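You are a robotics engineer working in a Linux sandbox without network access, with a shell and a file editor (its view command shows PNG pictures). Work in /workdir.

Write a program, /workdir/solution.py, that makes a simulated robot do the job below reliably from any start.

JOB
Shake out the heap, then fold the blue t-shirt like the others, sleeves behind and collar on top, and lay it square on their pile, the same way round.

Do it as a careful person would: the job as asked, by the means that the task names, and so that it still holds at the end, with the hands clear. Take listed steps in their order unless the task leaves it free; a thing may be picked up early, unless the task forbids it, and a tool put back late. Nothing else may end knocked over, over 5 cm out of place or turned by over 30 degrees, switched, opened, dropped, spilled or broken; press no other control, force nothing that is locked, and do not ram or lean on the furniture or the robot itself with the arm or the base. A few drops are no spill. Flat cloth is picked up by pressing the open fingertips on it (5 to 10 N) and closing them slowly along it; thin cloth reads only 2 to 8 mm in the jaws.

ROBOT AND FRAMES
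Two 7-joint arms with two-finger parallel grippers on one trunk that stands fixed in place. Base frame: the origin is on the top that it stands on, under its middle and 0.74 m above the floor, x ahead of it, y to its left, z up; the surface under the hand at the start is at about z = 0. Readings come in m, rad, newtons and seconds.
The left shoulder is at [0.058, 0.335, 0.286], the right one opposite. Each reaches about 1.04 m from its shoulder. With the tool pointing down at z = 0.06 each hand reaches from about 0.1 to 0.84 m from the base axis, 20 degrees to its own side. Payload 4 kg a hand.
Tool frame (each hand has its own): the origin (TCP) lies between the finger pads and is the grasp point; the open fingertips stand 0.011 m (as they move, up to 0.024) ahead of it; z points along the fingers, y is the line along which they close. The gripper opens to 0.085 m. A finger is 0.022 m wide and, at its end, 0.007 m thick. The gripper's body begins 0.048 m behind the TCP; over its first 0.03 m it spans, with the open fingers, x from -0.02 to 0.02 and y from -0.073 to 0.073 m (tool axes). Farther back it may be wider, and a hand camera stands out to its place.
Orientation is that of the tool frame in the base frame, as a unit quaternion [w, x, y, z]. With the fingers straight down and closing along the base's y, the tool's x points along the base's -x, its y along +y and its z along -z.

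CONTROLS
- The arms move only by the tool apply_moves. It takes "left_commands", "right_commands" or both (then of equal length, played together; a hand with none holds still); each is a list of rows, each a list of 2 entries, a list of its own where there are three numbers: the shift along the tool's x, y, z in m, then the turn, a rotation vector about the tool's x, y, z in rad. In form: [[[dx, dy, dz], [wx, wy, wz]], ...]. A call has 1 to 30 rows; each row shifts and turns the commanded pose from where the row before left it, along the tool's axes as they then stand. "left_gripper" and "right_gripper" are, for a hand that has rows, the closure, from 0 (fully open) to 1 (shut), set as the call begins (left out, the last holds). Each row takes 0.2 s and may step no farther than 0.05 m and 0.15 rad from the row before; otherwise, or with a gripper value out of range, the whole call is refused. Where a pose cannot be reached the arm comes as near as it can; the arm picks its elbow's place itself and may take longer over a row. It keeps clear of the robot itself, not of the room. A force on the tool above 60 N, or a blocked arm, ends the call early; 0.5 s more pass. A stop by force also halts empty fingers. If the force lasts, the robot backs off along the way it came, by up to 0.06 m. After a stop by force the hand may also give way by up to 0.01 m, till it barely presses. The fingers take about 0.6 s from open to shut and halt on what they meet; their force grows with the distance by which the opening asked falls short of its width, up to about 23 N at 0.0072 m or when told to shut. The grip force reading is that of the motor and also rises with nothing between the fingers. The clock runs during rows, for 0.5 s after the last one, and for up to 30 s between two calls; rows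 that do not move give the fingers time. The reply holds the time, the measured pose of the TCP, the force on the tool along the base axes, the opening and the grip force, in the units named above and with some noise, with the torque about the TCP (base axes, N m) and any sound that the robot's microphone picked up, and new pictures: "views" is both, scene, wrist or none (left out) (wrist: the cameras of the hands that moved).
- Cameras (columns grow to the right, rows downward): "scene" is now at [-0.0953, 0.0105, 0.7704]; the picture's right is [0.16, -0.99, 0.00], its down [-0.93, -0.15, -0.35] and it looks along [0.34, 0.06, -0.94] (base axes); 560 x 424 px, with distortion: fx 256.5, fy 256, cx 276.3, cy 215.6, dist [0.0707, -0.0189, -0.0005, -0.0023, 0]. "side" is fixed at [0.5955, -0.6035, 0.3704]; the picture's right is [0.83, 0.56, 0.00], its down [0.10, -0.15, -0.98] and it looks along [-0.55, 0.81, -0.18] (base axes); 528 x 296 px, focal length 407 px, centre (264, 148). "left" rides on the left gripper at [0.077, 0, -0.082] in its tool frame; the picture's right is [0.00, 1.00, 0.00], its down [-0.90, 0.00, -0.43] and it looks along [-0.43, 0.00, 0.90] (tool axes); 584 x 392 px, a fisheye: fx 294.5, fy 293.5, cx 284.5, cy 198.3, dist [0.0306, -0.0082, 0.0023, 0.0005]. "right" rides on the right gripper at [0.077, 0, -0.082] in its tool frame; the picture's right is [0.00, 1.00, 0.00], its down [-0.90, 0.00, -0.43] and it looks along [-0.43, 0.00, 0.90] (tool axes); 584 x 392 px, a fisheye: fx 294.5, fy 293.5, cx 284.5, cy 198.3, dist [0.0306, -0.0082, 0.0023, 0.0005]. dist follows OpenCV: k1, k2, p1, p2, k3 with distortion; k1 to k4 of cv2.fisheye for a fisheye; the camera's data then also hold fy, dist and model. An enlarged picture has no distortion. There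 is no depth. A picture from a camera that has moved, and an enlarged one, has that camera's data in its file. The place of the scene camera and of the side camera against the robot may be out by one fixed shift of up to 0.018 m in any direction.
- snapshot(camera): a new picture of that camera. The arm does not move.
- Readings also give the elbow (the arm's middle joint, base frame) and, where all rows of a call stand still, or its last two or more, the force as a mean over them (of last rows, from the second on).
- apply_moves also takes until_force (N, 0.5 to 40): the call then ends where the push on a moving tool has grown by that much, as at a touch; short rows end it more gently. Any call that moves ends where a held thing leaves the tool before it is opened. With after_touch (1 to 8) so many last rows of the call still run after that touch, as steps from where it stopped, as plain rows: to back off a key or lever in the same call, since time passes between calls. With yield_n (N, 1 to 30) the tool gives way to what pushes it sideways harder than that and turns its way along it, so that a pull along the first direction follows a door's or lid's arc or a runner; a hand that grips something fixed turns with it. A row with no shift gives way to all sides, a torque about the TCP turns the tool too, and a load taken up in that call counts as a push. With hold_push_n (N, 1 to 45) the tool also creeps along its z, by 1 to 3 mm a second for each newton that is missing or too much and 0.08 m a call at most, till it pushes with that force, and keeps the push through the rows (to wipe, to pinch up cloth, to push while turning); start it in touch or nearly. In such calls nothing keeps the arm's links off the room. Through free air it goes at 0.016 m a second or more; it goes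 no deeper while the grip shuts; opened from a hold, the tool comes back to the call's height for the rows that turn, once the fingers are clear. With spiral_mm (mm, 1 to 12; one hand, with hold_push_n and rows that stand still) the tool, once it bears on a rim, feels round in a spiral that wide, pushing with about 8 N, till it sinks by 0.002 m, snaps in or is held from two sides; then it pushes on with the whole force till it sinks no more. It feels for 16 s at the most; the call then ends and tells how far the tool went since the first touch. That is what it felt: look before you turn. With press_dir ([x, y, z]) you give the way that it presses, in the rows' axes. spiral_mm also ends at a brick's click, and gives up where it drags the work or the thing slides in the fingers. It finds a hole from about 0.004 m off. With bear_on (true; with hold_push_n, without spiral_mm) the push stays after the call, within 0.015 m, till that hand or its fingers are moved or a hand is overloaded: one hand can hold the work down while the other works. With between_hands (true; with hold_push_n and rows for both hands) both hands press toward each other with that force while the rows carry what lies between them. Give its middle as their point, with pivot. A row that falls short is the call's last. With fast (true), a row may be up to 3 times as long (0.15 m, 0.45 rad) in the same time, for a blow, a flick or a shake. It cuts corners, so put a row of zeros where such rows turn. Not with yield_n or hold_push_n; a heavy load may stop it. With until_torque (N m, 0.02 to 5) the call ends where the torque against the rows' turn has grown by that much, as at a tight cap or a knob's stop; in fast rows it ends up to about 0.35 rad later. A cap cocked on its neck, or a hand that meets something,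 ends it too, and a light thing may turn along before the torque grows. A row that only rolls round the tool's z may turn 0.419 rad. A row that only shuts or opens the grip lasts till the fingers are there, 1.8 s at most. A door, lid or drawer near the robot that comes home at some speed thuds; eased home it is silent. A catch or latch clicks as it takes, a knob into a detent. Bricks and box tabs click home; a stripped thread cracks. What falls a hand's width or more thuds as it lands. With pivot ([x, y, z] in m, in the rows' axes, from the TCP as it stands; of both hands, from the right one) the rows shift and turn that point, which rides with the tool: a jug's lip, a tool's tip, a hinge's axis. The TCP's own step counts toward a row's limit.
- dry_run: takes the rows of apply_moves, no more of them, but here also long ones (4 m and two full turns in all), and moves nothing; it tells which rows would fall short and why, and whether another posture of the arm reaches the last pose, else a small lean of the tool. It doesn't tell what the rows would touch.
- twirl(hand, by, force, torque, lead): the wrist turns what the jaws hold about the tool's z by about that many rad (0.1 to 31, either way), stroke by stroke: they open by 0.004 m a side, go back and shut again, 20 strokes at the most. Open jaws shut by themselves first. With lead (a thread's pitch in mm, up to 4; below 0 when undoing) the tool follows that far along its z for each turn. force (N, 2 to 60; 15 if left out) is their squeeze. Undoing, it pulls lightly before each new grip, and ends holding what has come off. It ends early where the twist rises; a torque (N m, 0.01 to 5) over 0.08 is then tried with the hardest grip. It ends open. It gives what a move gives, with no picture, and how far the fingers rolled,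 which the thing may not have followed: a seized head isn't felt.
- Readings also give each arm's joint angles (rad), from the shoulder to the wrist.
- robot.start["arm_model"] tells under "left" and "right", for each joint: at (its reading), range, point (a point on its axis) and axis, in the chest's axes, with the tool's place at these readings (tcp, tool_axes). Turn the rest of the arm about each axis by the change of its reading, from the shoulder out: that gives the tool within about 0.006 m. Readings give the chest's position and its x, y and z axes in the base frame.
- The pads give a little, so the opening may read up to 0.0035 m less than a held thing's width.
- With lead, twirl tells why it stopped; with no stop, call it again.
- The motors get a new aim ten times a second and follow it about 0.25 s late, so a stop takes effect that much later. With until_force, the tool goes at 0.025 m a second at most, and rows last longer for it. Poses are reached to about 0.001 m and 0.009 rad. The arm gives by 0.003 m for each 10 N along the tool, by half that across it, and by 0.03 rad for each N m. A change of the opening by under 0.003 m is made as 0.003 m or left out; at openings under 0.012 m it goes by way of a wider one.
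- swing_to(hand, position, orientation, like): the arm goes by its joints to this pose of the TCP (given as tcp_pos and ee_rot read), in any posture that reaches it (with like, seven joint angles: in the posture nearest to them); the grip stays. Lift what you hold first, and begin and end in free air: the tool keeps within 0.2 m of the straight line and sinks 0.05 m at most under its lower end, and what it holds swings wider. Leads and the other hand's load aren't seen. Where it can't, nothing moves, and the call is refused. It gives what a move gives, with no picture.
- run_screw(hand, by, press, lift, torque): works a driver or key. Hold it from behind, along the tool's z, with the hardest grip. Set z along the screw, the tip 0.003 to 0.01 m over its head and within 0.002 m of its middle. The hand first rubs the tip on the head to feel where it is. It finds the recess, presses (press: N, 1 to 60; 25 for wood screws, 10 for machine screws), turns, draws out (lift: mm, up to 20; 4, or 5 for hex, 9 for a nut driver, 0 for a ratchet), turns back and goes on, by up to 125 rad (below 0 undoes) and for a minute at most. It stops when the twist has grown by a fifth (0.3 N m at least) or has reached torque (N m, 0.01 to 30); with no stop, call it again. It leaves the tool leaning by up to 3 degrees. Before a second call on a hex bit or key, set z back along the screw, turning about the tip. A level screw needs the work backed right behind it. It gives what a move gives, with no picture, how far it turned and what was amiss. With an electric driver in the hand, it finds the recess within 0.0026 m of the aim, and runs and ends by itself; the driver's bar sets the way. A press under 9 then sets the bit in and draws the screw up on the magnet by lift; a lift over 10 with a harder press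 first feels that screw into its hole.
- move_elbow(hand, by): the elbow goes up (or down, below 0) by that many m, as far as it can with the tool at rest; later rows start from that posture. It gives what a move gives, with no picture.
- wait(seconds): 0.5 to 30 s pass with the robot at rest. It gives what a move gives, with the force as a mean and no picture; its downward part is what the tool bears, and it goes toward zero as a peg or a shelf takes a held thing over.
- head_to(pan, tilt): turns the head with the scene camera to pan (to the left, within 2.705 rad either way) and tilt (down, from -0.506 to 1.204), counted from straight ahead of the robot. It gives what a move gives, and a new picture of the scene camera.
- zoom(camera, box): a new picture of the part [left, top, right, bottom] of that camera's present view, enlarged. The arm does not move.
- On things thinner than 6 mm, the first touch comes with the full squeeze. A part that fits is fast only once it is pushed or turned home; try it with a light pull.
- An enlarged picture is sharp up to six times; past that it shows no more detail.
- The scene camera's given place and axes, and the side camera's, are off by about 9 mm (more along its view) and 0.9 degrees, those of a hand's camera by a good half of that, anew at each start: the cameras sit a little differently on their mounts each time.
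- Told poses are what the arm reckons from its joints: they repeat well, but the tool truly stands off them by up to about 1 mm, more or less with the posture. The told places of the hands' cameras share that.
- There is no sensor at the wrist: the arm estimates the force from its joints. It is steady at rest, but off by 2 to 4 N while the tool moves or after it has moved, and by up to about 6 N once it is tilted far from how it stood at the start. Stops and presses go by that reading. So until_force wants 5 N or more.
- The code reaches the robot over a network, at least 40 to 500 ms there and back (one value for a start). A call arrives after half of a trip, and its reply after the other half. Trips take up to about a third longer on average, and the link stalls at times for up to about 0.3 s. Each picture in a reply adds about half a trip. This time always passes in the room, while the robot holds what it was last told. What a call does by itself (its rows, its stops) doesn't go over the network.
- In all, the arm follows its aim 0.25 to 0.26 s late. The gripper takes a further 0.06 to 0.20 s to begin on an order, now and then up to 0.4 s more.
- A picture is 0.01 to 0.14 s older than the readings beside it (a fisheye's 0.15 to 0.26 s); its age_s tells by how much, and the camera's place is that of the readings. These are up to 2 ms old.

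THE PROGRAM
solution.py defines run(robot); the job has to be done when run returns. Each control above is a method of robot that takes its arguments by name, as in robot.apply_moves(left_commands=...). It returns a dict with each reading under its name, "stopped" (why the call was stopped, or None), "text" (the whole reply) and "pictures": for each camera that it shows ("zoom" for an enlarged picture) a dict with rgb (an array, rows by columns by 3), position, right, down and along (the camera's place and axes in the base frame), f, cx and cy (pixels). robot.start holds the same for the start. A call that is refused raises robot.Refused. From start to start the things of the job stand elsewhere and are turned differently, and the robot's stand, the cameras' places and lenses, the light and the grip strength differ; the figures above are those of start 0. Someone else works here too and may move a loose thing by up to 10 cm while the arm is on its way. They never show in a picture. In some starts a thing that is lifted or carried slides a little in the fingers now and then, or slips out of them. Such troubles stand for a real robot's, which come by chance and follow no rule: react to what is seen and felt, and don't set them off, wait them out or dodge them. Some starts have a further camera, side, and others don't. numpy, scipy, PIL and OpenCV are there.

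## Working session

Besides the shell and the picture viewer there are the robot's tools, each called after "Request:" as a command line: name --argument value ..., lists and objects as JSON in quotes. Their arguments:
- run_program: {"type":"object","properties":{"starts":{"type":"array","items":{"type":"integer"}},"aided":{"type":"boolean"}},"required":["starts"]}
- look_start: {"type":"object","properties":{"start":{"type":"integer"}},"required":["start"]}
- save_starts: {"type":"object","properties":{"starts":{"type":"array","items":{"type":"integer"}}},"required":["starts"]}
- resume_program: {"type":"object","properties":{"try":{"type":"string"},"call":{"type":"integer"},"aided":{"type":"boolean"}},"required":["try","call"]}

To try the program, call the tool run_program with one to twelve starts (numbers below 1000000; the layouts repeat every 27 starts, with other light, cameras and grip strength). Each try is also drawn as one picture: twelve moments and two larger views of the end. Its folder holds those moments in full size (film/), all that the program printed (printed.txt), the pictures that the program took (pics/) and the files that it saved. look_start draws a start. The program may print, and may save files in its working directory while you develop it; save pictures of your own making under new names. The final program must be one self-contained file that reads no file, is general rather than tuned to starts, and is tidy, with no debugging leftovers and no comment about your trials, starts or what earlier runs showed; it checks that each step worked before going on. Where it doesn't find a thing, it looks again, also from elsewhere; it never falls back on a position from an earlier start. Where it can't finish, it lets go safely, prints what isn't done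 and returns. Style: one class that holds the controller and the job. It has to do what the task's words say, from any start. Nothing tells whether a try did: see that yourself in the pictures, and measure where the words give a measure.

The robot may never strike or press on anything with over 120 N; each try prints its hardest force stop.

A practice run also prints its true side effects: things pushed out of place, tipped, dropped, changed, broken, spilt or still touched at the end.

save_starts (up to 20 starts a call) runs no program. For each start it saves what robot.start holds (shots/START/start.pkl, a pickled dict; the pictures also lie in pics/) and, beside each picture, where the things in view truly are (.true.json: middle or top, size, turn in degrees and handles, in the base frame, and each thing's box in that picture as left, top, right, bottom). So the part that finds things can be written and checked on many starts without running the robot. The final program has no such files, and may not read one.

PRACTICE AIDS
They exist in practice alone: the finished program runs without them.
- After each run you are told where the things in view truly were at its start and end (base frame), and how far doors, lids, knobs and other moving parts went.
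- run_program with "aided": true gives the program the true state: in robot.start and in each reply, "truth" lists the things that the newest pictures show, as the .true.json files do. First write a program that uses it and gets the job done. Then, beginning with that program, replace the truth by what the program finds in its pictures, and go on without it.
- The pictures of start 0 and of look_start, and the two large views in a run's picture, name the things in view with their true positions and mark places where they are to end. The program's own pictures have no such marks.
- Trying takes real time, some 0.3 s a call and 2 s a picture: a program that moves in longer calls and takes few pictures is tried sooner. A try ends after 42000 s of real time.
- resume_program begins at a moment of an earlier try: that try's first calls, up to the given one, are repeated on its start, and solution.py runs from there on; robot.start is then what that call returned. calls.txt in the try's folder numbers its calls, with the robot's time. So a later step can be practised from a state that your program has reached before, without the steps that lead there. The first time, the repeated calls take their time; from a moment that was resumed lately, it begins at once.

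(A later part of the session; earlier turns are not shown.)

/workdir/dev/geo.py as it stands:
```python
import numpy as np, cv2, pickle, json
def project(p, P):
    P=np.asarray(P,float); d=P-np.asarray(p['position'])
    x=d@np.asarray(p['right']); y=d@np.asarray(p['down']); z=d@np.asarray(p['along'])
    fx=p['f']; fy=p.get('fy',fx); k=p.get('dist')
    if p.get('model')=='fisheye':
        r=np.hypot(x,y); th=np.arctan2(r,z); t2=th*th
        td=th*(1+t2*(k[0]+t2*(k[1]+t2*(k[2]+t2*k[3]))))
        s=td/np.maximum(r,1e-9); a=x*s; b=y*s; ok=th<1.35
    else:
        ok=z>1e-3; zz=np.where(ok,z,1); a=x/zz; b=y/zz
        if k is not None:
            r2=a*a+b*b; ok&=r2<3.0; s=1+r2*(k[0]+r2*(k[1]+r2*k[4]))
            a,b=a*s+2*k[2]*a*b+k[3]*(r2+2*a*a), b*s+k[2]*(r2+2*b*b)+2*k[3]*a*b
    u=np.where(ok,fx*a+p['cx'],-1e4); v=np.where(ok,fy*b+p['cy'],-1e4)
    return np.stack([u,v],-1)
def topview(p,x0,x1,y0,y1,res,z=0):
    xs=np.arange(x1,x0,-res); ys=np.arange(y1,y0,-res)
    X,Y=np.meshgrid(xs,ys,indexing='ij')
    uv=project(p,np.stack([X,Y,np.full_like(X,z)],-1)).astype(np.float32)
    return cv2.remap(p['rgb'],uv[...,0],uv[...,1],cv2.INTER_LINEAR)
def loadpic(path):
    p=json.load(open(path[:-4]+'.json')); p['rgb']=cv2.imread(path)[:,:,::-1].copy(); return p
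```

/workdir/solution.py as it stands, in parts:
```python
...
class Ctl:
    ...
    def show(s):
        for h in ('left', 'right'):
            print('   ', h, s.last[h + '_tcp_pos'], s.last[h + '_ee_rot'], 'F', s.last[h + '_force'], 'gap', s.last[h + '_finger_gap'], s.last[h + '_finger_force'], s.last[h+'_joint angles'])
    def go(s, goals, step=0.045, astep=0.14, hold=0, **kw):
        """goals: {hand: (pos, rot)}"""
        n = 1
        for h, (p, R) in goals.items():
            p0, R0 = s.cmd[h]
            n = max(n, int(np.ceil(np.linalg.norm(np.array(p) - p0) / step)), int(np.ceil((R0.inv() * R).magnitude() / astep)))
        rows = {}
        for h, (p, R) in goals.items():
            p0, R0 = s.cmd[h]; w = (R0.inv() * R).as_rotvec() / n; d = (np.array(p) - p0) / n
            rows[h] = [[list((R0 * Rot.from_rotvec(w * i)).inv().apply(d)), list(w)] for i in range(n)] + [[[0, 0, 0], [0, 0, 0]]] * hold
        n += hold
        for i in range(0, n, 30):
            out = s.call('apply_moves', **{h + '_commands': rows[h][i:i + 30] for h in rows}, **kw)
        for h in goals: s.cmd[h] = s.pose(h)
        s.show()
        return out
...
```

View /workdir/pics/t.png

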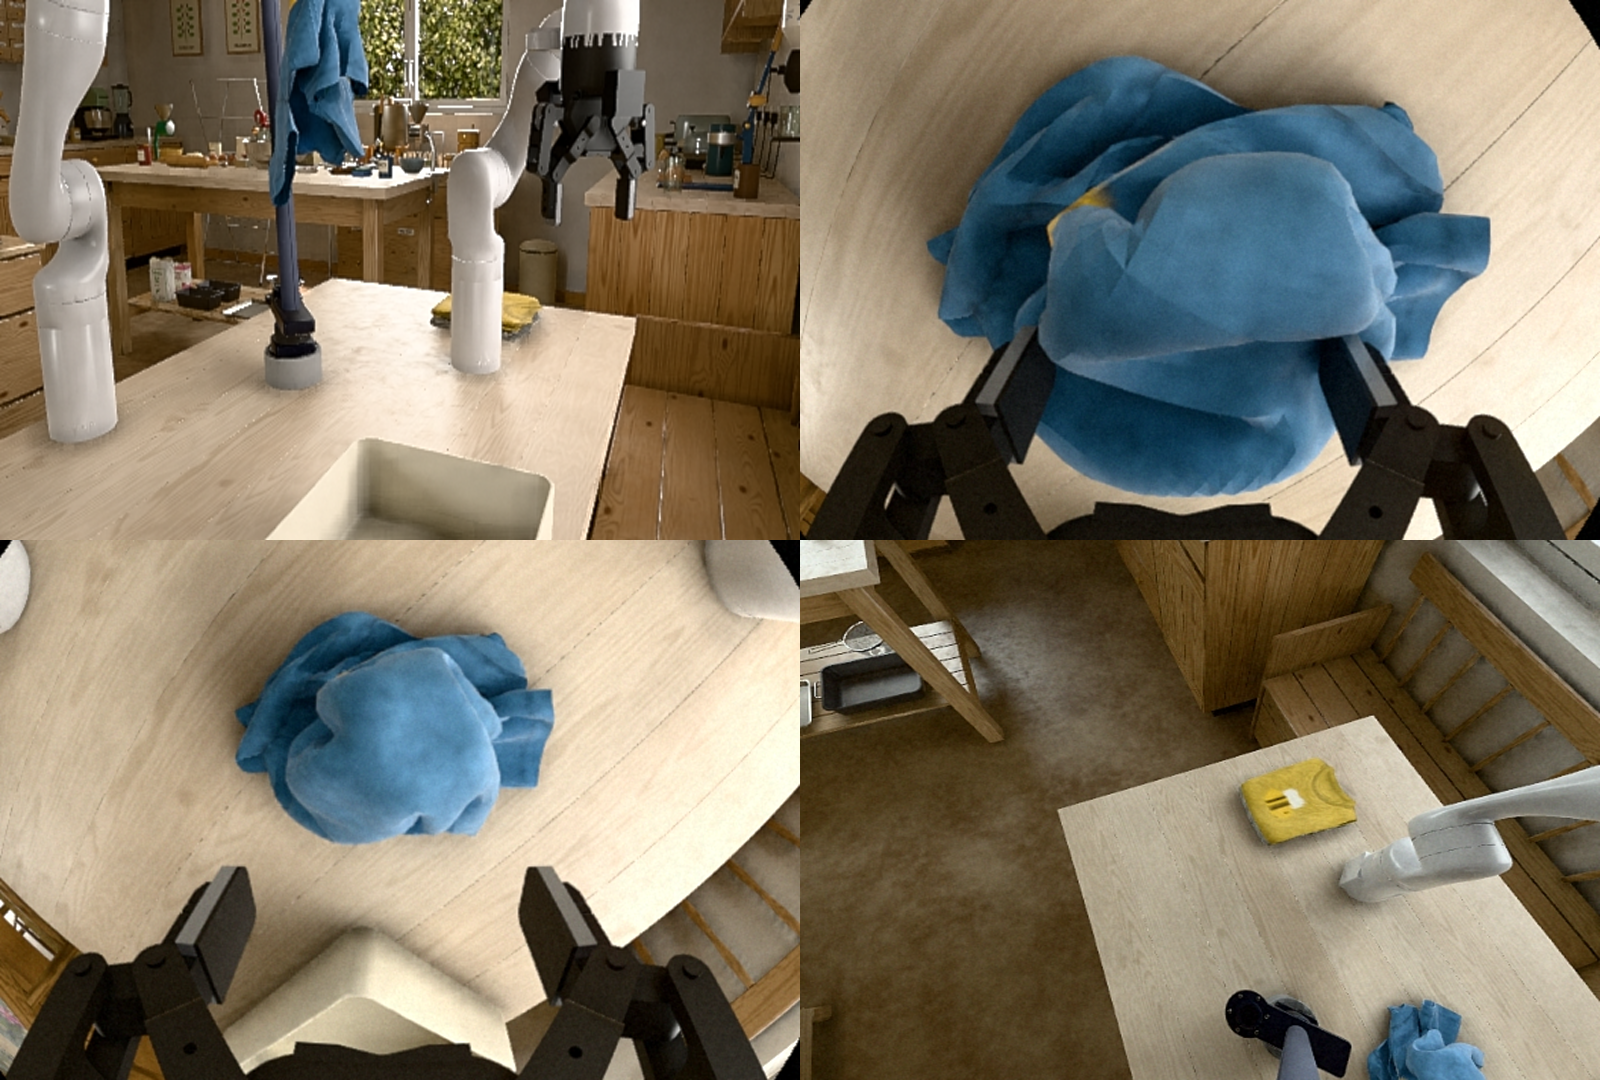

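Request:
run_program --starts '[0,2,3,5,6,7,9,13,16,19,24,25]'

```text
start 0: the program ran to its end; ended at 11 s after 3 calls; force stops 0; side effects: none; picture: runs/004_start0/film.png
truly, at the start (base frame, m): blue t-shirt middle [0.154, 0.104, 0.033], its own corners (two of the hem, then the upper outer ends) [[0.204, 0.051, 0.002], [0.155, 0.092, 0.002], [0.193, 0.202, 0.001], [0.138, 0.008, 0.001]], the middle of its top edge [0.102, 0.179, 0.002], 20% lying open; washing basin middle [0.519, 0.055, 0.043], turned -48.0 degrees
truly, at the end (base frame, m): blue t-shirt middle [0.154, 0.104, 0.033], its own corners (two of the hem, then the upper outer ends) [[0.204, 0.051, 0.002], [0.155, 0.092, 0.002], [0.193, 0.202, 0.001], [0.138, 0.008, 0.001]], the middle of its top edge [0.102, 0.179, 0.002], 20% lying open; washing basin middle [0.519, 0.055, 0.043], turned -48.0 degrees
begin 1798408515.5865364
  [head_to] clock 2.3 real 12.4 stopped None
  [head_to] clock 4.8 real 10.6 stopped None
  [wait] clock 10.5 real 20.7 stopped None
end 1798408559.320366

start 2: the program ran to its end; ended at 11 s after 3 calls; force stops 0; side effects: none; picture: runs/004_start2/film.png
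truly, at the start (base frame, m): blue t-shirt middle [0.172, 0.108, 0.033], its own corners (two of the hem, then the upper outer ends) [[0.121, 0.162, 0.002], [0.17, 0.12, 0.002], [0.133, 0.01, 0.001], [0.187, 0.204, 0.001]], the middle of its top edge [0.223, 0.033, 0.002], 20% lying open; washing basin middle [0.518, 0.023, 0.043], turned -52.0 degrees
truly, at the end (base frame, m): blue t-shirt middle [0.172, 0.108, 0.033], its own corners (two of the hem, then the upper outer ends) [[0.121, 0.162, 0.002], [0.17, 0.12, 0.002], [0.133, 0.01, 0.001], [0.187, 0.204, 0.001]], the middle of its top edge [0.223, 0.033, 0.002], 20% lying open; washing basin middle [0.518, 0.023, 0.043], turned -52.0 degrees
begin 1798408521.527169
  [head_to] clock 2.3 real 12.9 stopped None
  [head_to] clock 4.8 real 11.2 stopped None
  [wait] clock 10.5 real 24.5 stopped None
end 1798408570.143879

start 3: the program ran to its end; ended at 11 s after 3 calls; force stops 0; side effects: none; picture: runs/004_start3/film.png
truly, at the start (base frame, m): blue t-shirt middle [0.207, -0.14, 0.033], its own corners (two of the hem, then the upper outer ends) [[0.156, -0.086, 0.002], [0.205, -0.127, 0.002], [0.168, -0.237, 0.001], [0.222, -0.043, 0.001]], the middle of its top edge [0.258, -0.215, 0.002], 20% lying open; washing basin middle [0.529, -0.187, 0.043], turned -36.0 degrees
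truly, at the end (base frame, m): blue t-shirt middle [0.207, -0.14, 0.033], its own corners (two of the hem, then the upper outer ends) [[0.156, -0.086, 0.002], [0.205, -0.127, 0.002], [0.168, -0.237, 0.001], [0.222, -0.043, 0.001]], the middle of its top edge [0.258, -0.215, 0.002], 20% lying open; washing basin middle [0.529, -0.187, 0.043], turned -36.0 degrees
begin 1798408465.0279872
  [head_to] clock 2.9 real 13.3 stopped None
  [head_to] clock 5.3 real 9.2 stopped None
  [wait] clock 10.9 real 12.5 stopped None
end 1798408499.9891987

start 5: the program ran to its end; ended at 12 s after 3 calls; force stops 0; side effects: none; picture: runs/004_start5/film.png
truly, at the start (base frame, m): blue t-shirt middle [0.224, -0.108, 0.033], its own corners (two of the hem, then the upper outer ends) [[0.275, -0.161, 0.002], [0.226, -0.12, 0.002], [0.263, -0.01, 0.001], [0.209, -0.204, 0.001]], the middle of its top edge [0.173, -0.033, 0.002], 20% lying open; washing basin middle [0.6, -0.167, 0.043], turned -49.0 degrees
truly, at the end (base frame, m): blue t-shirt middle [0.224, -0.108, 0.033], its own corners (two of the hem, then the upper outer ends) [[0.275, -0.161, 0.002], [0.226, -0.12, 0.002], [0.263, -0.01, 0.001], [0.209, -0.204, 0.001]], the middle of its top edge [0.173, -0.033, 0.002], 20% lying open; washing basin middle [0.6, -0.167, 0.043], turned -49.0 degrees
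begin 1798408464.1738894
  [head_to] clock 2.7 real 12.8 stopped None
  [head_to] clock 5.5 real 11.9 stopped None
  [wait] clock 11.6 real 11.8 stopped None
end 1798408500.7024658

start 6: the program ran to its end; ended at 12 s after 3 calls; force stops 0; side effects: none; picture: runs/004_start6/film.png
truly, at the start (base frame, m): blue t-shirt middle [0.154, -0.179, 0.033], its own corners (two of the hem, then the upper outer ends) [[0.204, -0.232, 0.002], [0.155, -0.191, 0.002], [0.193, -0.081, 0.001], [0.138, -0.275, 0.001]], the middle of its top edge [0.102, -0.104, 0.002], 20% lying open; washing basin middle [0.512, -0.25, 0.043], turned -35.0 degrees
truly, at the end (base frame, m): blue t-shirt middle [0.154, -0.179, 0.033], its own corners (two of the hem, then the upper outer ends) [[0.204, -0.232, 0.002], [0.155, -0.191, 0.002], [0.193, -0.081, 0.001], [0.138, -0.275, 0.001]], the middle of its top edge [0.102, -0.104, 0.002], 20% lying open; washing basin middle [0.512, -0.25, 0.043], turned -35.0 degrees
begin 1798408522.9253469
  [head_to] clock 2.8 real 12.6 stopped None
  [head_to] clock 5.5 real 11.0 stopped None
  [wait] clock 11.4 real 20.7 stopped None
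end 1798408567.2362273

start 7: the program ran to its end; ended at 12 s after 3 calls; force stops 0; side effects: none; picture: runs/004_start7/film.png
truly, at the start (base frame, m): blue t-shirt middle [0.26, -0.214, 0.033], its own corners (two of the hem, then the upper outer ends) [[0.311, -0.268, 0.002], [0.261, -0.226, 0.002], [0.299, -0.116, 0.001], [0.245, -0.31, 0.001]], the middle of its top edge [0.209, -0.139, 0.002], 20% lying open; washing basin middle [0.613, -0.278, 0.043], turned -55.0 degrees
truly, at the end (base frame, m): blue t-shirt middle [0.26, -0.214, 0.033], its own corners (two of the hem, then the upper outer ends) [[0.311, -0.268, 0.002], [0.261, -0.226, 0.002], [0.299, -0.116, 0.001], [0.245, -0.31, 0.001]], the middle of its top edge [0.209, -0.139, 0.002], 20% lying open; washing basin middle [0.613, -0.278, 0.043], turned -55.0 degrees
begin 1798408519.2815406
  [head_to] clock 2.9 real 14.1 stopped None
  [head_to] clock 5.7 real 12.2 stopped None
  [wait] clock 11.5 real 21.9 stopped None
end 1798408567.5346317

start 9: the program ran to its end; ended at 11 s after 3 calls; force stops 0; side effects: none; picture: runs/004_start9/film.png
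truly, at the start (base frame, m): blue t-shirt middle [0.224, -0.108, 0.033], its own corners (two of the hem, then the upper outer ends) [[0.275, -0.161, 0.002], [0.226, -0.12, 0.002], [0.263, -0.01, 0.001], [0.209, -0.204, 0.001]], the middle of its top edge [0.173, -0.033, 0.002], 20% lying open; washing basin middle [0.58, -0.195, 0.043], turned -54.0 degrees
truly, at the end (base frame, m): blue t-shirt middle [0.224, -0.108, 0.033], its own corners (two of the hem, then the upper outer ends) [[0.275, -0.161, 0.002], [0.226, -0.12, 0.002], [0.263, -0.01, 0.001], [0.209, -0.204, 0.001]], the middle of its top edge [0.173, -0.033, 0.002], 20% lying open; washing basin middle [0.58, -0.195, 0.043], turned -54.0 degrees
begin 1798408464.239692
  [head_to] clock 2.6 real 11.2 stopped None
  [head_to] clock 5.0 real 12.2 stopped None
  [wait] clock 10.6 real 11.6 stopped None
end 1798408499.2695389

start 13: the program ran to its end; ended at 11 s after 3 calls; force stops 0; side effects: none; picture: runs/004_start13/film.png
truly, at the start (base frame, m): blue t-shirt middle [0.172, -0.104, 0.033], its own corners (two of the hem, then the upper outer ends) [[0.121, -0.051, 0.002], [0.17, -0.092, 0.002], [0.133, -0.202, 0.001], [0.187, -0.008, 0.001]], the middle of its top edge [0.223, -0.179, 0.002], 20% lying open; washing basin middle [0.501, -0.187, 0.043], turned -58.0 degrees
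truly, at the end (base frame, m): blue t-shirt middle [0.172, -0.104, 0.033], its own corners (two of the hem, then the upper outer ends) [[0.121, -0.051, 0.002], [0.17, -0.092, 0.002], [0.133, -0.202, 0.001], [0.187, -0.008, 0.001]], the middle of its top edge [0.223, -0.179, 0.002], 20% lying open; washing basin middle [0.501, -0.187, 0.043], turned -58.0 degrees
begin 1798408464.66351
  [head_to] clock 2.6 real 11.9 stopped None
  [head_to] clock 5.4 real 13.3 stopped None
  [wait] clock 11.3 real 12.2 stopped None
end 1798408502.1104093

start 16: the program ran to its end; ended at 11 s after 3 calls; force stops 0; side effects: none; picture: runs/004_start16/film.png
truly, at the start (base frame, m): blue t-shirt middle [0.189, -0.073, 0.033], its own corners (two of the hem, then the upper outer ends) [[0.24, -0.126, 0.002], [0.191, -0.085, 0.002], [0.228, 0.025, 0.001], [0.174, -0.169, 0.001]], the middle of its top edge [0.138, 0.003, 0.002], 20% lying open; washing basin middle [0.55, -0.146, 0.043], turned -34.0 degrees
truly, at the end (base frame, m): blue t-shirt middle [0.189, -0.073, 0.033], its own corners (two of the hem, then the upper outer ends) [[0.24, -0.126, 0.002], [0.191, -0.085, 0.002], [0.228, 0.025, 0.001], [0.174, -0.169, 0.001]], the middle of its top edge [0.138, 0.003, 0.002], 20% lying open; washing basin middle [0.55, -0.146, 0.043], turned -34.0 degrees
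begin 1798408463.8787377
  [head_to] clock 2.3 real 11.8 stopped None
  [head_to] clock 4.8 real 11.0 stopped None
  [wait] clock 10.5 real 12.8 stopped None
end 1798408499.50232

start 19: the program ran to its end; ended at 11 s after 3 calls; force stops 0; side effects: none; picture: runs/004_start19/film.png
truly, at the start (base frame, m): blue t-shirt middle [0.245, 0.048, 0.033], its own corners (two of the hem, then the upper outer ends) [[0.171, 0.05, 0.002], [0.235, 0.055, 0.002], [0.286, -0.049, 0.001], [0.188, 0.126, 0.001]], the middle of its top edge [0.334, 0.031, 0.002], 20% lying open; washing basin middle [0.526, 0.241, 0.043], turned 10.0 degrees
truly, at the end (base frame, m): blue t-shirt middle [0.245, 0.048, 0.033], its own corners (two of the hem, then the upper outer ends) [[0.171, 0.05, 0.002], [0.235, 0.055, 0.002], [0.286, -0.049, 0.001], [0.188, 0.126, 0.001]], the middle of its top edge [0.334, 0.031, 0.002], 20% lying open; washing basin middle [0.526, 0.241, 0.043], turned 10.0 degrees
begin 1798408461.2826831
  [head_to] clock 2.6 real 15.7 stopped None
  [head_to] clock 5.4 real 13.2 stopped None
  [wait] clock 11.3 real 14.6 stopped None
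end 1798408504.8375046

start 24: the program ran to its end; ended at 11 s after 3 calls; force stops 0; side effects: none; picture: runs/004_start24/film.png
truly, at the start (base frame, m): blue t-shirt middle [0.295, -0.179, 0.033], its own corners (two of the hem, then the upper outer ends) [[0.346, -0.232, 0.002], [0.297, -0.191, 0.002], [0.334, -0.081, 0.001], [0.28, -0.275, 0.001]], the middle of its top edge [0.244, -0.104, 0.002], 20% lying open; washing basin middle [0.636, -0.237, 0.043], turned -55.0 degrees
truly, at the end (base frame, m): blue t-shirt middle [0.295, -0.179, 0.033], its own corners (two of the hem, then the upper outer ends) [[0.346, -0.232, 0.002], [0.297, -0.191, 0.002], [0.334, -0.081, 0.001], [0.28, -0.275, 0.001]], the middle of its top edge [0.244, -0.104, 0.002], 20% lying open; washing basin middle [0.636, -0.237, 0.043], turned -55.0 degrees
begin 1798408517.518031
  [head_to] clock 2.9 real 14.8 stopped None
  [head_to] clock 5.5 real 10.9 stopped None
  [wait] clock 11.2 real 22.9 stopped None
end 1798408566.0817327

start 25: the program ran to its end; ended at 10 s after 3 calls; force stops 0; side effects: none; picture: runs/004_start25/film.png
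truly, at the start (base frame, m): blue t-shirt middle [0.172, 0.037, 0.033], its own corners (two of the hem, then the upper outer ends) [[0.121, 0.091, 0.002], [0.17, 0.049, 0.002], [0.133, -0.06, 0.001], [0.187, 0.133, 0.001]], the middle of its top edge [0.223, -0.038, 0.002], 20% lying open; washing basin middle [0.515, -0.023, 0.043], turned -41.0 degrees
truly, at the end (base frame, m): blue t-shirt middle [0.172, 0.037, 0.033], its own corners (two of the hem, then the upper outer ends) [[0.121, 0.091, 0.002], [0.17, 0.049, 0.002], [0.133, -0.06, 0.001], [0.187, 0.133, 0.001]], the middle of its top edge [0.223, -0.038, 0.002], 20% lying open; washing basin middle [0.515, -0.023, 0.043], turned -41.0 degrees
begin 1798408521.6430898
  [head_to] clock 2.1 real 10.8 stopped None
  [head_to] clock 4.7 real 11.3 stopped None
  [wait] clock 10.4 real 22.3 stopped None
end 1798408566.0245273
```

```bash
cd /workdir; for d in runs/*; do echo $d; grep -h -E 'begin|end |real' $d/printed.txt | cut -c1-80 | tr '\n' ' '; echo; done | tail -24
```

```text
runs/004_start0
begin 1798408515.5865364   [head_to] clock 2.3 real 12.4 stopped None   [head_to] clock 4.8 real 10.6 stopped None   [wait] clock 10.5 real 20.7 stopped None end 1798408559.320366 
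runs/004_start13
begin 1798408464.66351   [head_to] clock 2.6 real 11.9 stopped None   [head_to] clock 5.4 real 13.3 stopped None   [wait] clock 11.3 real 12.2 stopped None end 1798408502.1104093 
runs/004_start16
begin 1798408463.8787377   [head_to] clock 2.3 real 11.8 stopped None   [head_to] clock 4.8 real 11.0 stopped None   [wait] clock 10.5 real 12.8 stopped None end 1798408499.50232 
runs/004_start19
begin 1798408461.2826831   [head_to] clock 2.6 real 15.7 stopped None   [head_to] clock 5.4 real 13.2 stopped None   [wait] clock 11.3 real 14.6 stopped None end 1798408504.8375046 
runs/004_start2
begin 1798408521.527169   [head_to] clock 2.3 real 12.9 stopped None   [head_to] clock 4.8 real 11.2 stopped None   [wait] clock 10.5 real 24.5 stopped None end 1798408570.143879 
runs/004_start24
begin 1798408517.518031   [head_to] clock 2.9 real 14.8 stopped None   [head_to] clock 5.5 real 10.9 stopped None   [wait] clock 11.2 real 22.9 stopped None end 1798408566.0817327 
runs/004_start25
begin 1798408521.6430898   [head_to] clock 2.1 real 10.8 stopped None   [head_to] clock 4.7 real 11.3 stopped None   [wait] clock 10.4 real 22.3 stopped None end 1798408566.0245273 
runs/004_start3
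begin 1798408465.0279872   [head_to] clock 2.9 real 13.3 stopped None   [head_to] clock 5.3 real 9.2 stopped None   [wait] clock 10.9 real 12.5 stopped None end 1798408499.9891987 
runs/004_start5
begin 1798408464.1738894   [head_to] clock 2.7 real 12.8 stopped None   [head_to] clock 5.5 real 11.9 stopped None   [wait] clock 11.6 real 11.8 stopped None end 1798408500.7024658 
runs/004_start6
begin 1798408522.9253469   [head_to] clock 2.8 real 12.6 stopped None   [head_to] clock 5.5 real 11.0 stopped None   [wait] clock 11.4 real 20.7 stopped None end 1798408567.2362273 
runs/004_start7
begin 1798408519.2815406   [head_to] clock 2.9 real 14.1 stopped None   [head_to] clock 5.7 real 12.2 stopped None   [wait] clock 11.5 real 21.9 stopped None end 1798408567.5346317 
runs/004_start9
begin 1798408464.239692   [head_to] clock 2.6 real 11.2 stopped None   [head_to] clock 5.0 real 12.2 stopped None   [wait] clock 10.6 real 11.6 stopped None end 1798408499.2695389 
```

```bash
cd /workdir/dev; python3 - <<'E'
from geo import *
ims=[]
for i in [0,6,7,19,24,13]:
    a=loadpic(f'/workdir/runs/004_start{i}/pics/001_scene.png'); b=loadpic(f'/workdir/runs/004_start{i}/pics/002_scene.png')
    A=topview(a,-0.8,0.9,-0.8,0.9,0.003); B=topview(b,-0.8,0.9,-0.8,0.9,0.003)
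    im=B.copy(); m=(B.sum(2)==0); m[290:]=True; m&=A.sum(2)>0; im[m]=A[m]; im=im[:,:,::-1].copy()
    for v in np.arange(-0.8,0.9,0.1):
        r=int((0.9-v)/0.003)
        cv2.line(im,(0,r),(600,r),(0,0,255) if abs(v)<.01 else (120,120,120),1);cv2.line(im,(r,0),(r,600),(0,0,255) if abs(v)<.01 else (120,120,120),1)
    cv2.putText(im,str(i),(10,30),0,1,(0,0,255),2)
    ims.append(im)
cv2.imwrite('/workdir/pics/t.png',np.vstack([np.hstack(ims[:3]),np.hstack(ims[3:])]))
E
```

```text
(no output)
```

View /workdir/pics/t.png

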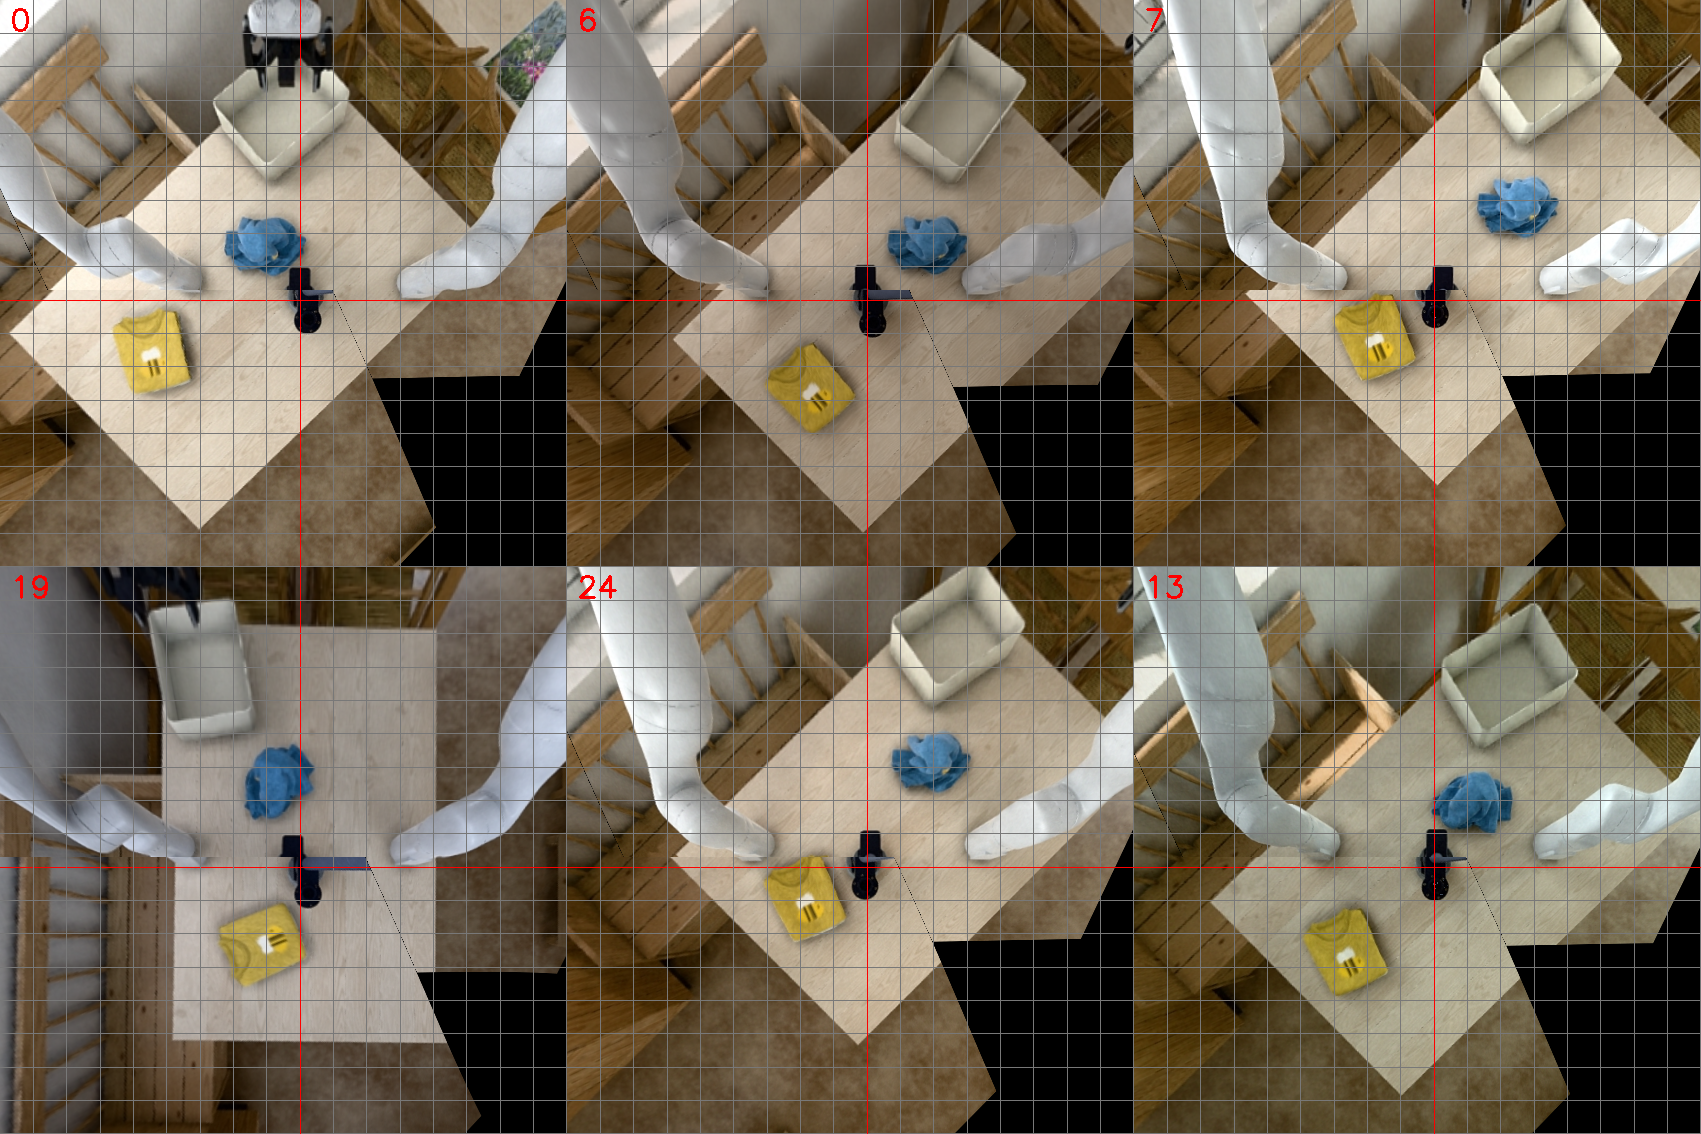

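```bash
cd /workdir/dev; cat > kin.py <<'E'
import numpy as np
from scipy.spatial.transform import Rotation as Rot
def rotm(axis, a):
    x,y,z=axis; c,s=np.cos(a),np.sin(a); C=1-c
    return np.array([[c+x*x*C,x*y*C-z*s,x*z*C+y*s],[y*x*C+z*s,c+y*y*C,y*z*C-x*s],[z*x*C-y*s,z*y*C+x*s,c+z*z*C]])
class Arm:
    def __init__(s, start, h):
        m=start['arm_model'][h]; c=np.array(start['chest position'])
        s.at=np.array(m['at']); s.rng=np.array(m['range']); s.pt=np.array(m['point'])+c
        s.ax=np.array(m['axis']); s.ax/=np.linalg.norm(s.ax,axis=1)[:,None]
        s.tcp=np.array(m['tcp'])+c; s.R=Rot.from_matrix(np.array(m['tool_axes']).T).as_matrix()
    def fk(s,q):
        R=np.eye(3); t=np.zeros(3); P=[];A=[]
        for i in range(7):
            P.append(R@s.pt[i]+t); A.append(R@s.ax[i])
            Ri=rotm(s.ax[i],q[i]-s.at[i]); t=t+R@(s.pt[i]-Ri@s.pt[i]); R=R@Ri
        return R@s.tcp+t, R@s.R, np.array(P), np.array(A)
    def ik(s,p,R,q,it=30):
        q=np.array(q,float)
        for k in range(it):
            p0,R0,P,A=s.fk(q)
            e=np.r_[p-p0,0.3*Rot.from_matrix(R@R0.T).as_rotvec()]
            if np.linalg.norm(e)<1e-4: break
            J=np.vstack([np.cross(A,p0-P).T,0.3*A.T])
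            w=np.ones(7)
            for _ in range(3):
                dq=w*(J.T@np.linalg.solve((J*w)@J.T+1e-4*np.eye(6),e))
                bad=((q+dq<s.rng[:,0])|(q+dq>s.rng[:,1]))&(w>0)
                if not bad.any(): break
                w[bad]=0
            dq*=min(1,0.3/max(np.abs(dq).max(),1e-9))
            q=np.clip(q+dq,s.rng[:,0],s.rng[:,1])
        p0,R0,P,A=s.fk(q)
        return q,np.linalg.norm(p-p0),Rot.from_matrix(R@R0.T).magnitude()
E
python3 - <<'E'
import pickle
from kin import *
np.set_printoptions(precision=4,suppress=True,linewidth=150)
d=pickle.load(open('/workdir/shots/1/start.pkl','rb'))
for h in ('left','right'):
    a=Arm(d,h); p,R,P,A=a.fk(np.zeros(7)); print(h,p,'\n',R,'\n',P,'\n',A)
a=Arm(d,'right')
for q in ([0.67,0.403,-0.62,1.812,0.272,1.014,1.744],[0.796, 0.648, -0.469, 1.988, 0.489, 0.62, 1.552],[0.799, 0.295, -0.37, 0.81, 0.12, 2.056, 2.044]): print(a.fk(q)[0])
q=np.array(d['right_joint angles']); print(q)
p=np.array(d['right_tcp_pos']); R=np.diag([-1.,1,-1])
for g in ([0.3,-0.3,0.3],[0.23,0.03,0.2],[0.23,0.03,0.06],[0.27,0,0.525]):
    for t in np.linspace(0,1,20): q,e1,e2=a.ik(p+(np.array(g)-p)*t,R,q)
    p=np.array(g); print(q,e1,e2)
E
```

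```text
left [0.06   0.3287 1.3305] 
 [[-1.     -0.0001  0.    ]
 [ 0.0001 -1.     -0.    ]
 [ 0.     -0.      1.    ]] 
 [[0.0602 0.3301 0.1575]
 [0.0602 0.3354 0.2858]
 [0.0601 0.3418 0.4962]
 [0.06   0.3355 0.7066]
 [0.0601 0.3291 0.9151]
 [0.0601 0.329  1.021 ]
 [0.06   0.3288 1.1884]] 
 [[ 0.      0.     -1.    ]
 [ 0.0001  1.      0.    ]
 [-0.0001 -0.      1.    ]
 [ 0.0001  1.     -0.    ]
 [-0.     -0.      1.    ]
 [ 0.      1.     -0.    ]
 [ 0.     -0.      1.    ]]
right [ 0.0603 -0.3286  1.3305] 
 [[-1.      0.0001  0.0001]
 [-0.0001 -1.     -0.0001]
 [ 0.0001 -0.0001  1.    ]] 
 [[ 0.0602 -0.3299  0.1575]
 [ 0.0602 -0.3352  0.2858]
 [ 0.0602 -0.3417  0.4962]
 [ 0.0602 -0.3352  0.7066]
 [ 0.0602 -0.3289  0.9151]
 [ 0.0603 -0.3287  1.021 ]
 [ 0.0603 -0.3285  1.1884]] 
 [[ 0.      0.      1.    ]
 [ 0.      1.      0.    ]
 [ 0.     -0.     -1.    ]
 [ 0.      1.      0.    ]
 [ 0.      0.0001 -1.    ]
 [ 0.      1.     -0.    ]
 [-0.0001  0.0001 -1.    ]]
[0.2305 0.0295 0.1997]
[0.2307 0.0292 0.0589]
[0.2685 0.002  0.5259]
[-0.131  0.361 -0.81   1.524  0.264  1.37   2.442]
[-0.0397 -0.1378 -0.1343  2.0071 -0.0193  1.271   3.0541] 3.6884859649868023e-07 1.8645828952840229e-06
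[ 0.6757  0.4005 -0.6133  1.8125  0.2678  1.0121  1.7465] 1.1987964523799687e-06 5.033442021370087e-06
[ 0.8089  0.6411 -0.4526  1.9891  0.4707  0.6144  1.5672] 1.5057647952324735e-07 7.370419929124884e-07
[ 0.9676  0.2669 -0.0559  0.8342  0.0164  2.0399  2.1276] 0.0002796045860703366 0.0009779458066721718
```

```bash
cd /workdir/dev; cat > lib1.py <<'E'
import cv2, time, json, os, sys
def down(yaw, lean=(0,0)):
    """tool down; jaws close along yaw+90deg; lean: horizontal vector (rad) towards which the wrist leans"""
    R = Rot.from_rotvec([-lean[1], lean[0], 0]) * Rot.from_euler('z', yaw) * Rot.from_quat([0, 1, 0, 0])
    return R
def ahead(g): return 0.024 - 0.057 * (1 - np.sqrt(1 - ((g / 2 - 0.005) / 0.057) ** 2))
H = ('left', 'right')
class Ctl:
    def __init__(s, robot):
        s.r = robot; s.last = robot.start; s.n = 0; s.truth = robot.start.get('truth')
        s.arm = {h: Arm(robot.start, h) for h in H}
    def pose(s, h):
        q = s.last[h + '_ee_rot']
        return np.array(s.last[h + '_tcp_pos']), Rot.from_quat([q[1], q[2], q[3], q[0]])
    def call(s, name, tag='', **kw):
        t = time.time(); s.n += 1
        out = getattr(s.r, name)(**kw)
        if 'left_tcp_pos' in out: s.last = out
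        print('%d [%s %s] clock %s real %.1f stopped %s' % (s.n, name, tag, out.get('clock'), time.time() - t, out.get('stopped')))
        if 'left_tcp_pos' in out: s.show()
        for l in out['text'].split('\n'):
            if not l.startswith(('clock', 'left_', 'right_', 'chest', 'head pan', 'left joints', 'right joints')): print('     |', l)
        if out.get('truth'):
            s.truth = out['truth']; t = s.shirt()
            if t: print('     T', t['own_corners'], t['neck'], t['lies_open'], t['top_z'])
        sys.stdout.flush()
        return out
    def shirt(s):
        for t in s.truth:
            if 'shirt' in t['name']: return t
    def show(s):
        for h in H:
            print('    ', h[0], s.last[h + '_tcp_pos'], 'F', s.last[h + '_force'], 'gap', s.last[h + '_finger_gap'], s.last[h + '_finger_force'], s.last[h+'_joint angles'])
    def swing(s, h, p, R):
        a = s.arm[h]; d = np.array(p)[:2] - a.pt[0][:2]; az = np.arctan2(d[1], d[0]); best = None
        for j7 in (-2, 0, 2):
            q, e1, e2 = a.ik(np.array(p), R.as_matrix(), [az * a.ax[0][2], 0.4, 0, 1.7, 0, 1.0, j7], 60)
            c = 100 * (e1 + e2) + abs(q[2]) + abs(q[4])
            if best is None or c < best[0]: best = (c, q)
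        x = R.as_quat()
        return s.call('swing_to', hand=h, position=[float(v) for v in p], orientation=[float(x[i]) for i in (3, 0, 1, 2)], like=[float(v) for v in best[1]])
    def path(s, ways, tag='', step=0.048, astep=0.14, **kw):
        """ways: list of {hand:(pos,rot)} or (that, rows) or int (rows of rest)"""
        hs = [h for h in H if any(h in (w[0] if isinstance(w, tuple) else w) for w in ways if not isinstance(w, int))] or list(kw.pop('hands', H))
        cur = {h: s.pose(h) for h in hs}; rows = {h: [] for h in hs}
        for w in ways:
            if isinstance(w, int):
                for h in hs: rows[h] += [[[0, 0, 0], [0, 0, 0]]] * w
                continue
            w, n = w if isinstance(w, tuple) else (w, 1)
            w = {h: w.get(h, cur[h]) for h in hs}
            for h in hs:
                n = max(n, int(np.ceil(np.linalg.norm(np.array(w[h][0]) - cur[h][0]) / step)), int(np.ceil((cur[h][1].inv() * w[h][1]).magnitude() / astep)))
            for h in hs:
                p0, R0 = cur[h]; p, R = w[h]; r = (R0.inv() * R).as_rotvec() / n; d = (np.array(p) - p0) / n
                rows[h] += [[(R0 * Rot.from_rotvec(r * i)).inv().apply(d).tolist(), r.tolist()] for i in range(n)]
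                cur[h] = (np.array(p, float), R)
        n = len(rows[hs[0]])
        for i in range(0, n, 30):
            out = s.call('apply_moves', tag, **{h + '_commands': rows[h][i:i + 30] for h in hs}, **kw)
        return out
E
cat > e3.py <<'E'
def run(robot):
    c = Ctl(robot)
    st = int(os.environ.get('ST') or os.getcwd().split('start')[-1])
    V = {19: dict(g=0.04, pinch='sep', shake='v', lay='out'), 46: dict(g=0.06, pinch='one', shake='h', lay='fling'),
         73: dict(g=0.03, pinch='pos', shake=None, lay='out'), 100: dict(g=0.05, pinch='slow', shake='h', lay='in'),
         1: dict(g=0.04, pinch='one', shake='v', lay='near'), 4: dict(g=0.085, pinch='sep', shake='h', lay='near')}[st]
    print(V)
    yaw = {'left': -np.pi / 2, 'right': np.pi / 2}; sg = {'left': 1, 'right': -1}
    g = V['g']
    def pinch(P, R):
        z0 = ahead(g)
        c.path([{h: ([*P[h], z0 + 0.04], R[h]) for h in H}], 'hover', views='both', left_gripper=1 - g / 0.085, right_gripper=1 - g / 0.085)
        if V['pinch'] == 'pos':
            c.path([({h: ([*P[h], z0 - 0.001], R[h]) for h in H}, 2)], 'down')
            c.path([1, {h: ([*P[h], 0.024 - 0.001], R[h]) for h in H}, 1], 'shut', left_gripper=1, right_gripper=1, views='wrist')
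            return
        c.path([({h: ([*P[h], z0 + 0.004], R[h]) for h in H}, 2)], 'down')
        if V['pinch'] != 'one': c.path([3], 'press', hold_push_n=7)
        if V['pinch'] == 'slow': c.path([1], 'half', hold_push_n=7, left_gripper=1 - g / 0.17, right_gripper=1 - g / 0.17)
        c.path([4], 'shut', hold_push_n=7, left_gripper=1, right_gripper=1, views='wrist')
    t = c.shirt(); tips = sorted([np.array(p[:2]) for p in t['own_corners'][2:]], key=lambda p: -p[1])
    cen = np.array(t['centre'][:2])
    P = {h: p + 0.018 * (cen - p) / np.linalg.norm(cen - p) for h, p in zip(H, tips)}
    c.call('head_to', pan=0.0, tilt=1.05)
    R = {h: down(yaw[h]) for h in H}
    if st % 27 == 19: R['left'] = down(yaw['left'], (0, -0.15))
    c.swing('right', [0.4, -0.2, 0.3], R['right']); c.swing('left', [0.35, 0.2, 0.3], R['left'])
    c.path([{h: ([*P[h], 0.16], R[h]) for h in H}], 'above', left_gripper=1 - g / 0.085, right_gripper=1 - g / 0.085)
    pinch(P, R)
    yc = -0.12 if st % 27 == 19 else 0.0
    def at(x, z, w, lean=0.0, side=0.0):
        return {h: ([x, yc + sg[h] * w / 2, z], down(yaw[h], (lean, side * sg[h]))) for h in H}
    c.path([{h: ([*P[h], 0.12], R[h]) for h in H}, at(0.33, 0.47, 0.34, -0.2, 0.2)], 'lift', views='both')
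    c.path([(at(0.33, 0.47, 0.54, -0.2, 0.2), 20)], 'stretch', until_force=5, views='both')
    w = c.pose('left')[0][1] - c.pose('right')[0][1] - 0.008; print('width', w)
    top = lambda x, z: at(x, z, w, -0.2, 0.2)
    if V['shake'] == 'v':
        c.path([top(0.33, 0.47), top(0.33, 0.37), top(0.33, 0.49), top(0.33, 0.37), top(0.33, 0.49), top(0.33, 0.47)], 'shake', step=0.145, astep=0.4, fast=True, views='scene')
    elif V['shake'] == 'h':
        c.path([top(0.33, 0.47), top(0.43, 0.47), top(0.31, 0.47), top(0.43, 0.47), top(0.31, 0.47), top(0.33, 0.47)], 'shake', step=0.145, astep=0.4, fast=True, views='scene')
    c.call('zoom', camera='scene', box=[100, 40, 460, 312])
    if V['lay'] == 'out':
        c.path([at(0.22, 0.42, w, -0.1, 0.1), at(0.24, 0.36, w), at(0.60, 0.035, w, -0.3), at(0.63, 0.035, w, -0.3)], 'lay', views='both')
    elif V['lay'] == 'in':
        c.path([at(0.62, 0.42, w, -0.6), at(0.60, 0.36, w, -0.6), at(0.33, 0.035, w, 0.1), at(0.27, 0.035, w, 0.25)], 'lay', views='both')
    elif V['lay'] == 'fling':
        c.path([at(0.30, 0.45, w, -0.1), at(0.44, 0.45, w, -0.3), at(0.58, 0.40, w, -0.5), at(0.58, 0.30, w, -0.5), at(0.50, 0.18, w, -0.3), at(0.42, 0.06, w, -0.1), at(0.36, 0.035, w, 0), (at(0.27, 0.035, w, 0.25), 2)], 'fling', step=0.148, astep=0.4, fast=True, views='both')
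    else:
        c.path([at(0.37, 0.42, w, -0.2), at(0.37, 0.32, w), at(0.2, 0.06, w, 0.45, -0.2), at(0.14, 0.04, w, 0.55, -0.3)], 'lay', views='both')
    cur = {h: c.pose(h) for h in H}
    c.path([2, {h: (cur[h][0] + [0, 0, 0.1], cur[h][1]) for h in H}, {h: ([0.45, sg[h] * 0.42 - 0.05, 0.3], down(yaw[h])) for h in H}], 'release', left_gripper=0.5, right_gripper=0.5, views='both')
    c.call('zoom', camera='scene', box=[160, 60, 440, 272])
    c.call('wait', seconds=1)
    c.call('snapshot', camera='side')
    if st % 27 != 19: return
    t = c.shirt(); K = np.array(t['own_corners'])[:, :2]; neck = np.array(t['neck'][:2]); hem = K[:2].mean(0)
    u = (hem - neck) / np.linalg.norm(hem - neck); L = np.linalg.norm(hem - neck); v = np.array([-u[1], u[0]]); v *= np.sign(v[1])
    P = {h: neck + 0.03 * u + sg[h] * 0.11 * v for h in H}
    R = {h: down(yaw[h]) for h in H}
    if np.hypot(*(P['right'] - [0.06, -0.33])) < 0.26: R['right'] = down(yaw['right'], (0.25, 0))
    c.path([{h: ([*P[h], 0.12], R[h]) for h in H}], 'above')
    pinch(P, R)
    D = max(L - 0.06, 0.2); way = []
    for f, z in ((0.1, 0.09), (0.5, 0.15), (0.85, 0.1), (1, 0.035)):
        way.append({})
        for h in H:
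            p = P[h] + f * D * u; d = p - [0.06, 0.33 * sg[h]]; r = np.linalg.norm(d)
            way[-1][h] = ([*p, z], down(yaw[h], d / r * np.clip((0.28 - r) / 0.3, 0, 0.6)))
    c.path(way[:2], 'fold1', views='both'); c.path(way[2:], 'fold2', views='both')
    cur = {h: c.pose(h) for h in H}
    c.path([2, {h: (cur[h][0] + [0, 0, 0.1], cur[h][1]) for h in H}, {h: ([0.45, sg[h] * 0.35 - 0.1, 0.3], down(yaw[h])) for h in H}], 'release', left_gripper=0.5, right_gripper=0.5, views='both')
    c.call('zoom', camera='scene', box=[160, 60, 440, 272])
    c.call('snapshot', camera='side')
E
cat > mock0.py <<'E'
import pickle, json, sys, os, numpy as np
from kin import *
class Refused(Exception): pass
class Mock:
    Refused=Refused
    def __init__(s,st):
        s.start=pickle.load(open(f'/workdir/shots/{st%27}/start.pkl','rb'))
        s.start['truth']=json.load(open(f'/workdir/shots/{st%27}/pics/000_scene.true.json'))['things']
        s.arm={h:Arm(s.start,h) for h in ('left','right')}; s.q={h:np.array(s.start[h+'_joint angles']) for h in s.arm}; s.t=0; s.hook=None
    def rep(s,txt=''):
        o=dict(clock=round(s.t,1),stopped=None,text='clock\n'+txt if txt else 'clock',pictures={})
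        for h in s.arm:
            p,R,P,A=s.arm[h].fk(s.q[h]); x=Rot.from_matrix(R).as_quat()
            o.update({h+'_tcp_pos':p.round(4).tolist(),h+'_ee_rot':x[[3,0,1,2]].tolist(),h+'_force':0,h+'_finger_gap':0,h+'_finger_force':0,h+'_joint angles':s.q[h].round(2).tolist()})
        if s.hook: s.hook(s,o)
        return o
    def apply_moves(s,**kw):
        txt=''
        for h in s.arm:
            rows=kw.get(h+'_commands')
            if rows is None: continue
            assert 1<=len(rows)<=30; n=len(rows); k=3 if kw.get('fast') else 1
            p,R,_,_=s.arm[h].fk(s.q[h])
            for i,(d,w) in enumerate(rows):
                assert np.linalg.norm(d)<=0.05*k and np.linalg.norm(w)<=0.15*k
                p=p+R@d; R=R@Rot.from_rotvec(w).as_matrix()
                s.q[h],e1,e2=s.arm[h].ik(p,R,s.q[h])
                if e1>0.002 or e2>0.01: txt+=f'SHORT {h} row {i} {e1:.3f} {e2:.3f} {s.q[h].round(2)}\n'
        s.t+=0.2*n+0.8
        return s.rep(txt)
    def swing_to(s,hand,position,orientation,like=None):
        s.q[hand],e1,e2=s.arm[hand].ik(np.array(position),Rot.from_quat(np.array(orientation)[[1,2,3,0]]).as_matrix(),like); s.t+=3
        return s.rep('SHORT swing' if e1>0.002 or e2>0.01 else '')
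    def head_to(s,**k): s.t+=2; return s.rep()
    def wait(s,seconds): s.t+=seconds; return s.rep()
    def zoom(s,**k): return dict(text='clock')
    snapshot=zoom
if __name__=='__main__':
    ns={}; exec(open('/workdir/solution.py').read(),ns)
    for st in sys.argv[1:]:
        os.environ['ST']=st; m=Mock(int(st))
        def hook(s,o):
            if s.t>22:
                a,b=(0.65,0.22) if st in('19','73') else (0.25,0.68)
                o['truth']=[dict(name='shirt',own_corners=[[b,0.03,0],[b,-0.27,0],[a,0.1,0],[a,-0.34,0]],neck=[a,-0.12,0],lies_open=1,top_z=0)]
        m.hook=hook
        ns['run'](m)
E
cat kin.py lib1.py e3.py > ../solution.py; python3 mock0.py 19 46 73 100 1 4 | grep -E 'SHORT|^\{|release|lay|fling' 
```

```text
{'g': 0.04, 'pinch': 'sep', 'shake': 'v', 'lay': 'out'}
13 [apply_moves lay] clock 29.8 real 0.0 stopped None
14 [apply_moves release] clock 33.0 real 0.0 stopped None
25 [apply_moves release] clock 49.4 real 0.0 stopped None
{'g': 0.06, 'pinch': 'one', 'shake': 'h', 'lay': 'fling'}
12 [apply_moves fling] clock 27.2 real 0.0 stopped None
13 [apply_moves release] clock 30.4 real 0.0 stopped None
23 [apply_moves release] clock 45.4 real 0.0 stopped None
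{'g': 0.03, 'pinch': 'pos', 'shake': None, 'lay': 'out'}
11 [apply_moves lay] clock 26.4 real 0.0 stopped None
12 [apply_moves release] clock 29.6 real 0.0 stopped None
22 [apply_moves release] clock 44.4 real 0.0 stopped None
{'g': 0.05, 'pinch': 'slow', 'shake': 'h', 'lay': 'in'}
14 [apply_moves lay] clock 31.4 real 0.0 stopped None
15 [apply_moves release] clock 34.6 real 0.0 stopped None
27 [apply_moves release] clock 52.0 real 0.0 stopped None
{'g': 0.04, 'pinch': 'one', 'shake': 'v', 'lay': 'near'}
12 [apply_moves lay] clock 27.6 real 0.0 stopped None
13 [apply_moves release] clock 31.2 real 0.0 stopped None
{'g': 0.085, 'pinch': 'sep', 'shake': 'h', 'lay': 'near'}
13 [apply_moves lay] clock 29.2 real 0.0 stopped None
14 [apply_moves release] clock 32.8 real 0.0 stopped None
```

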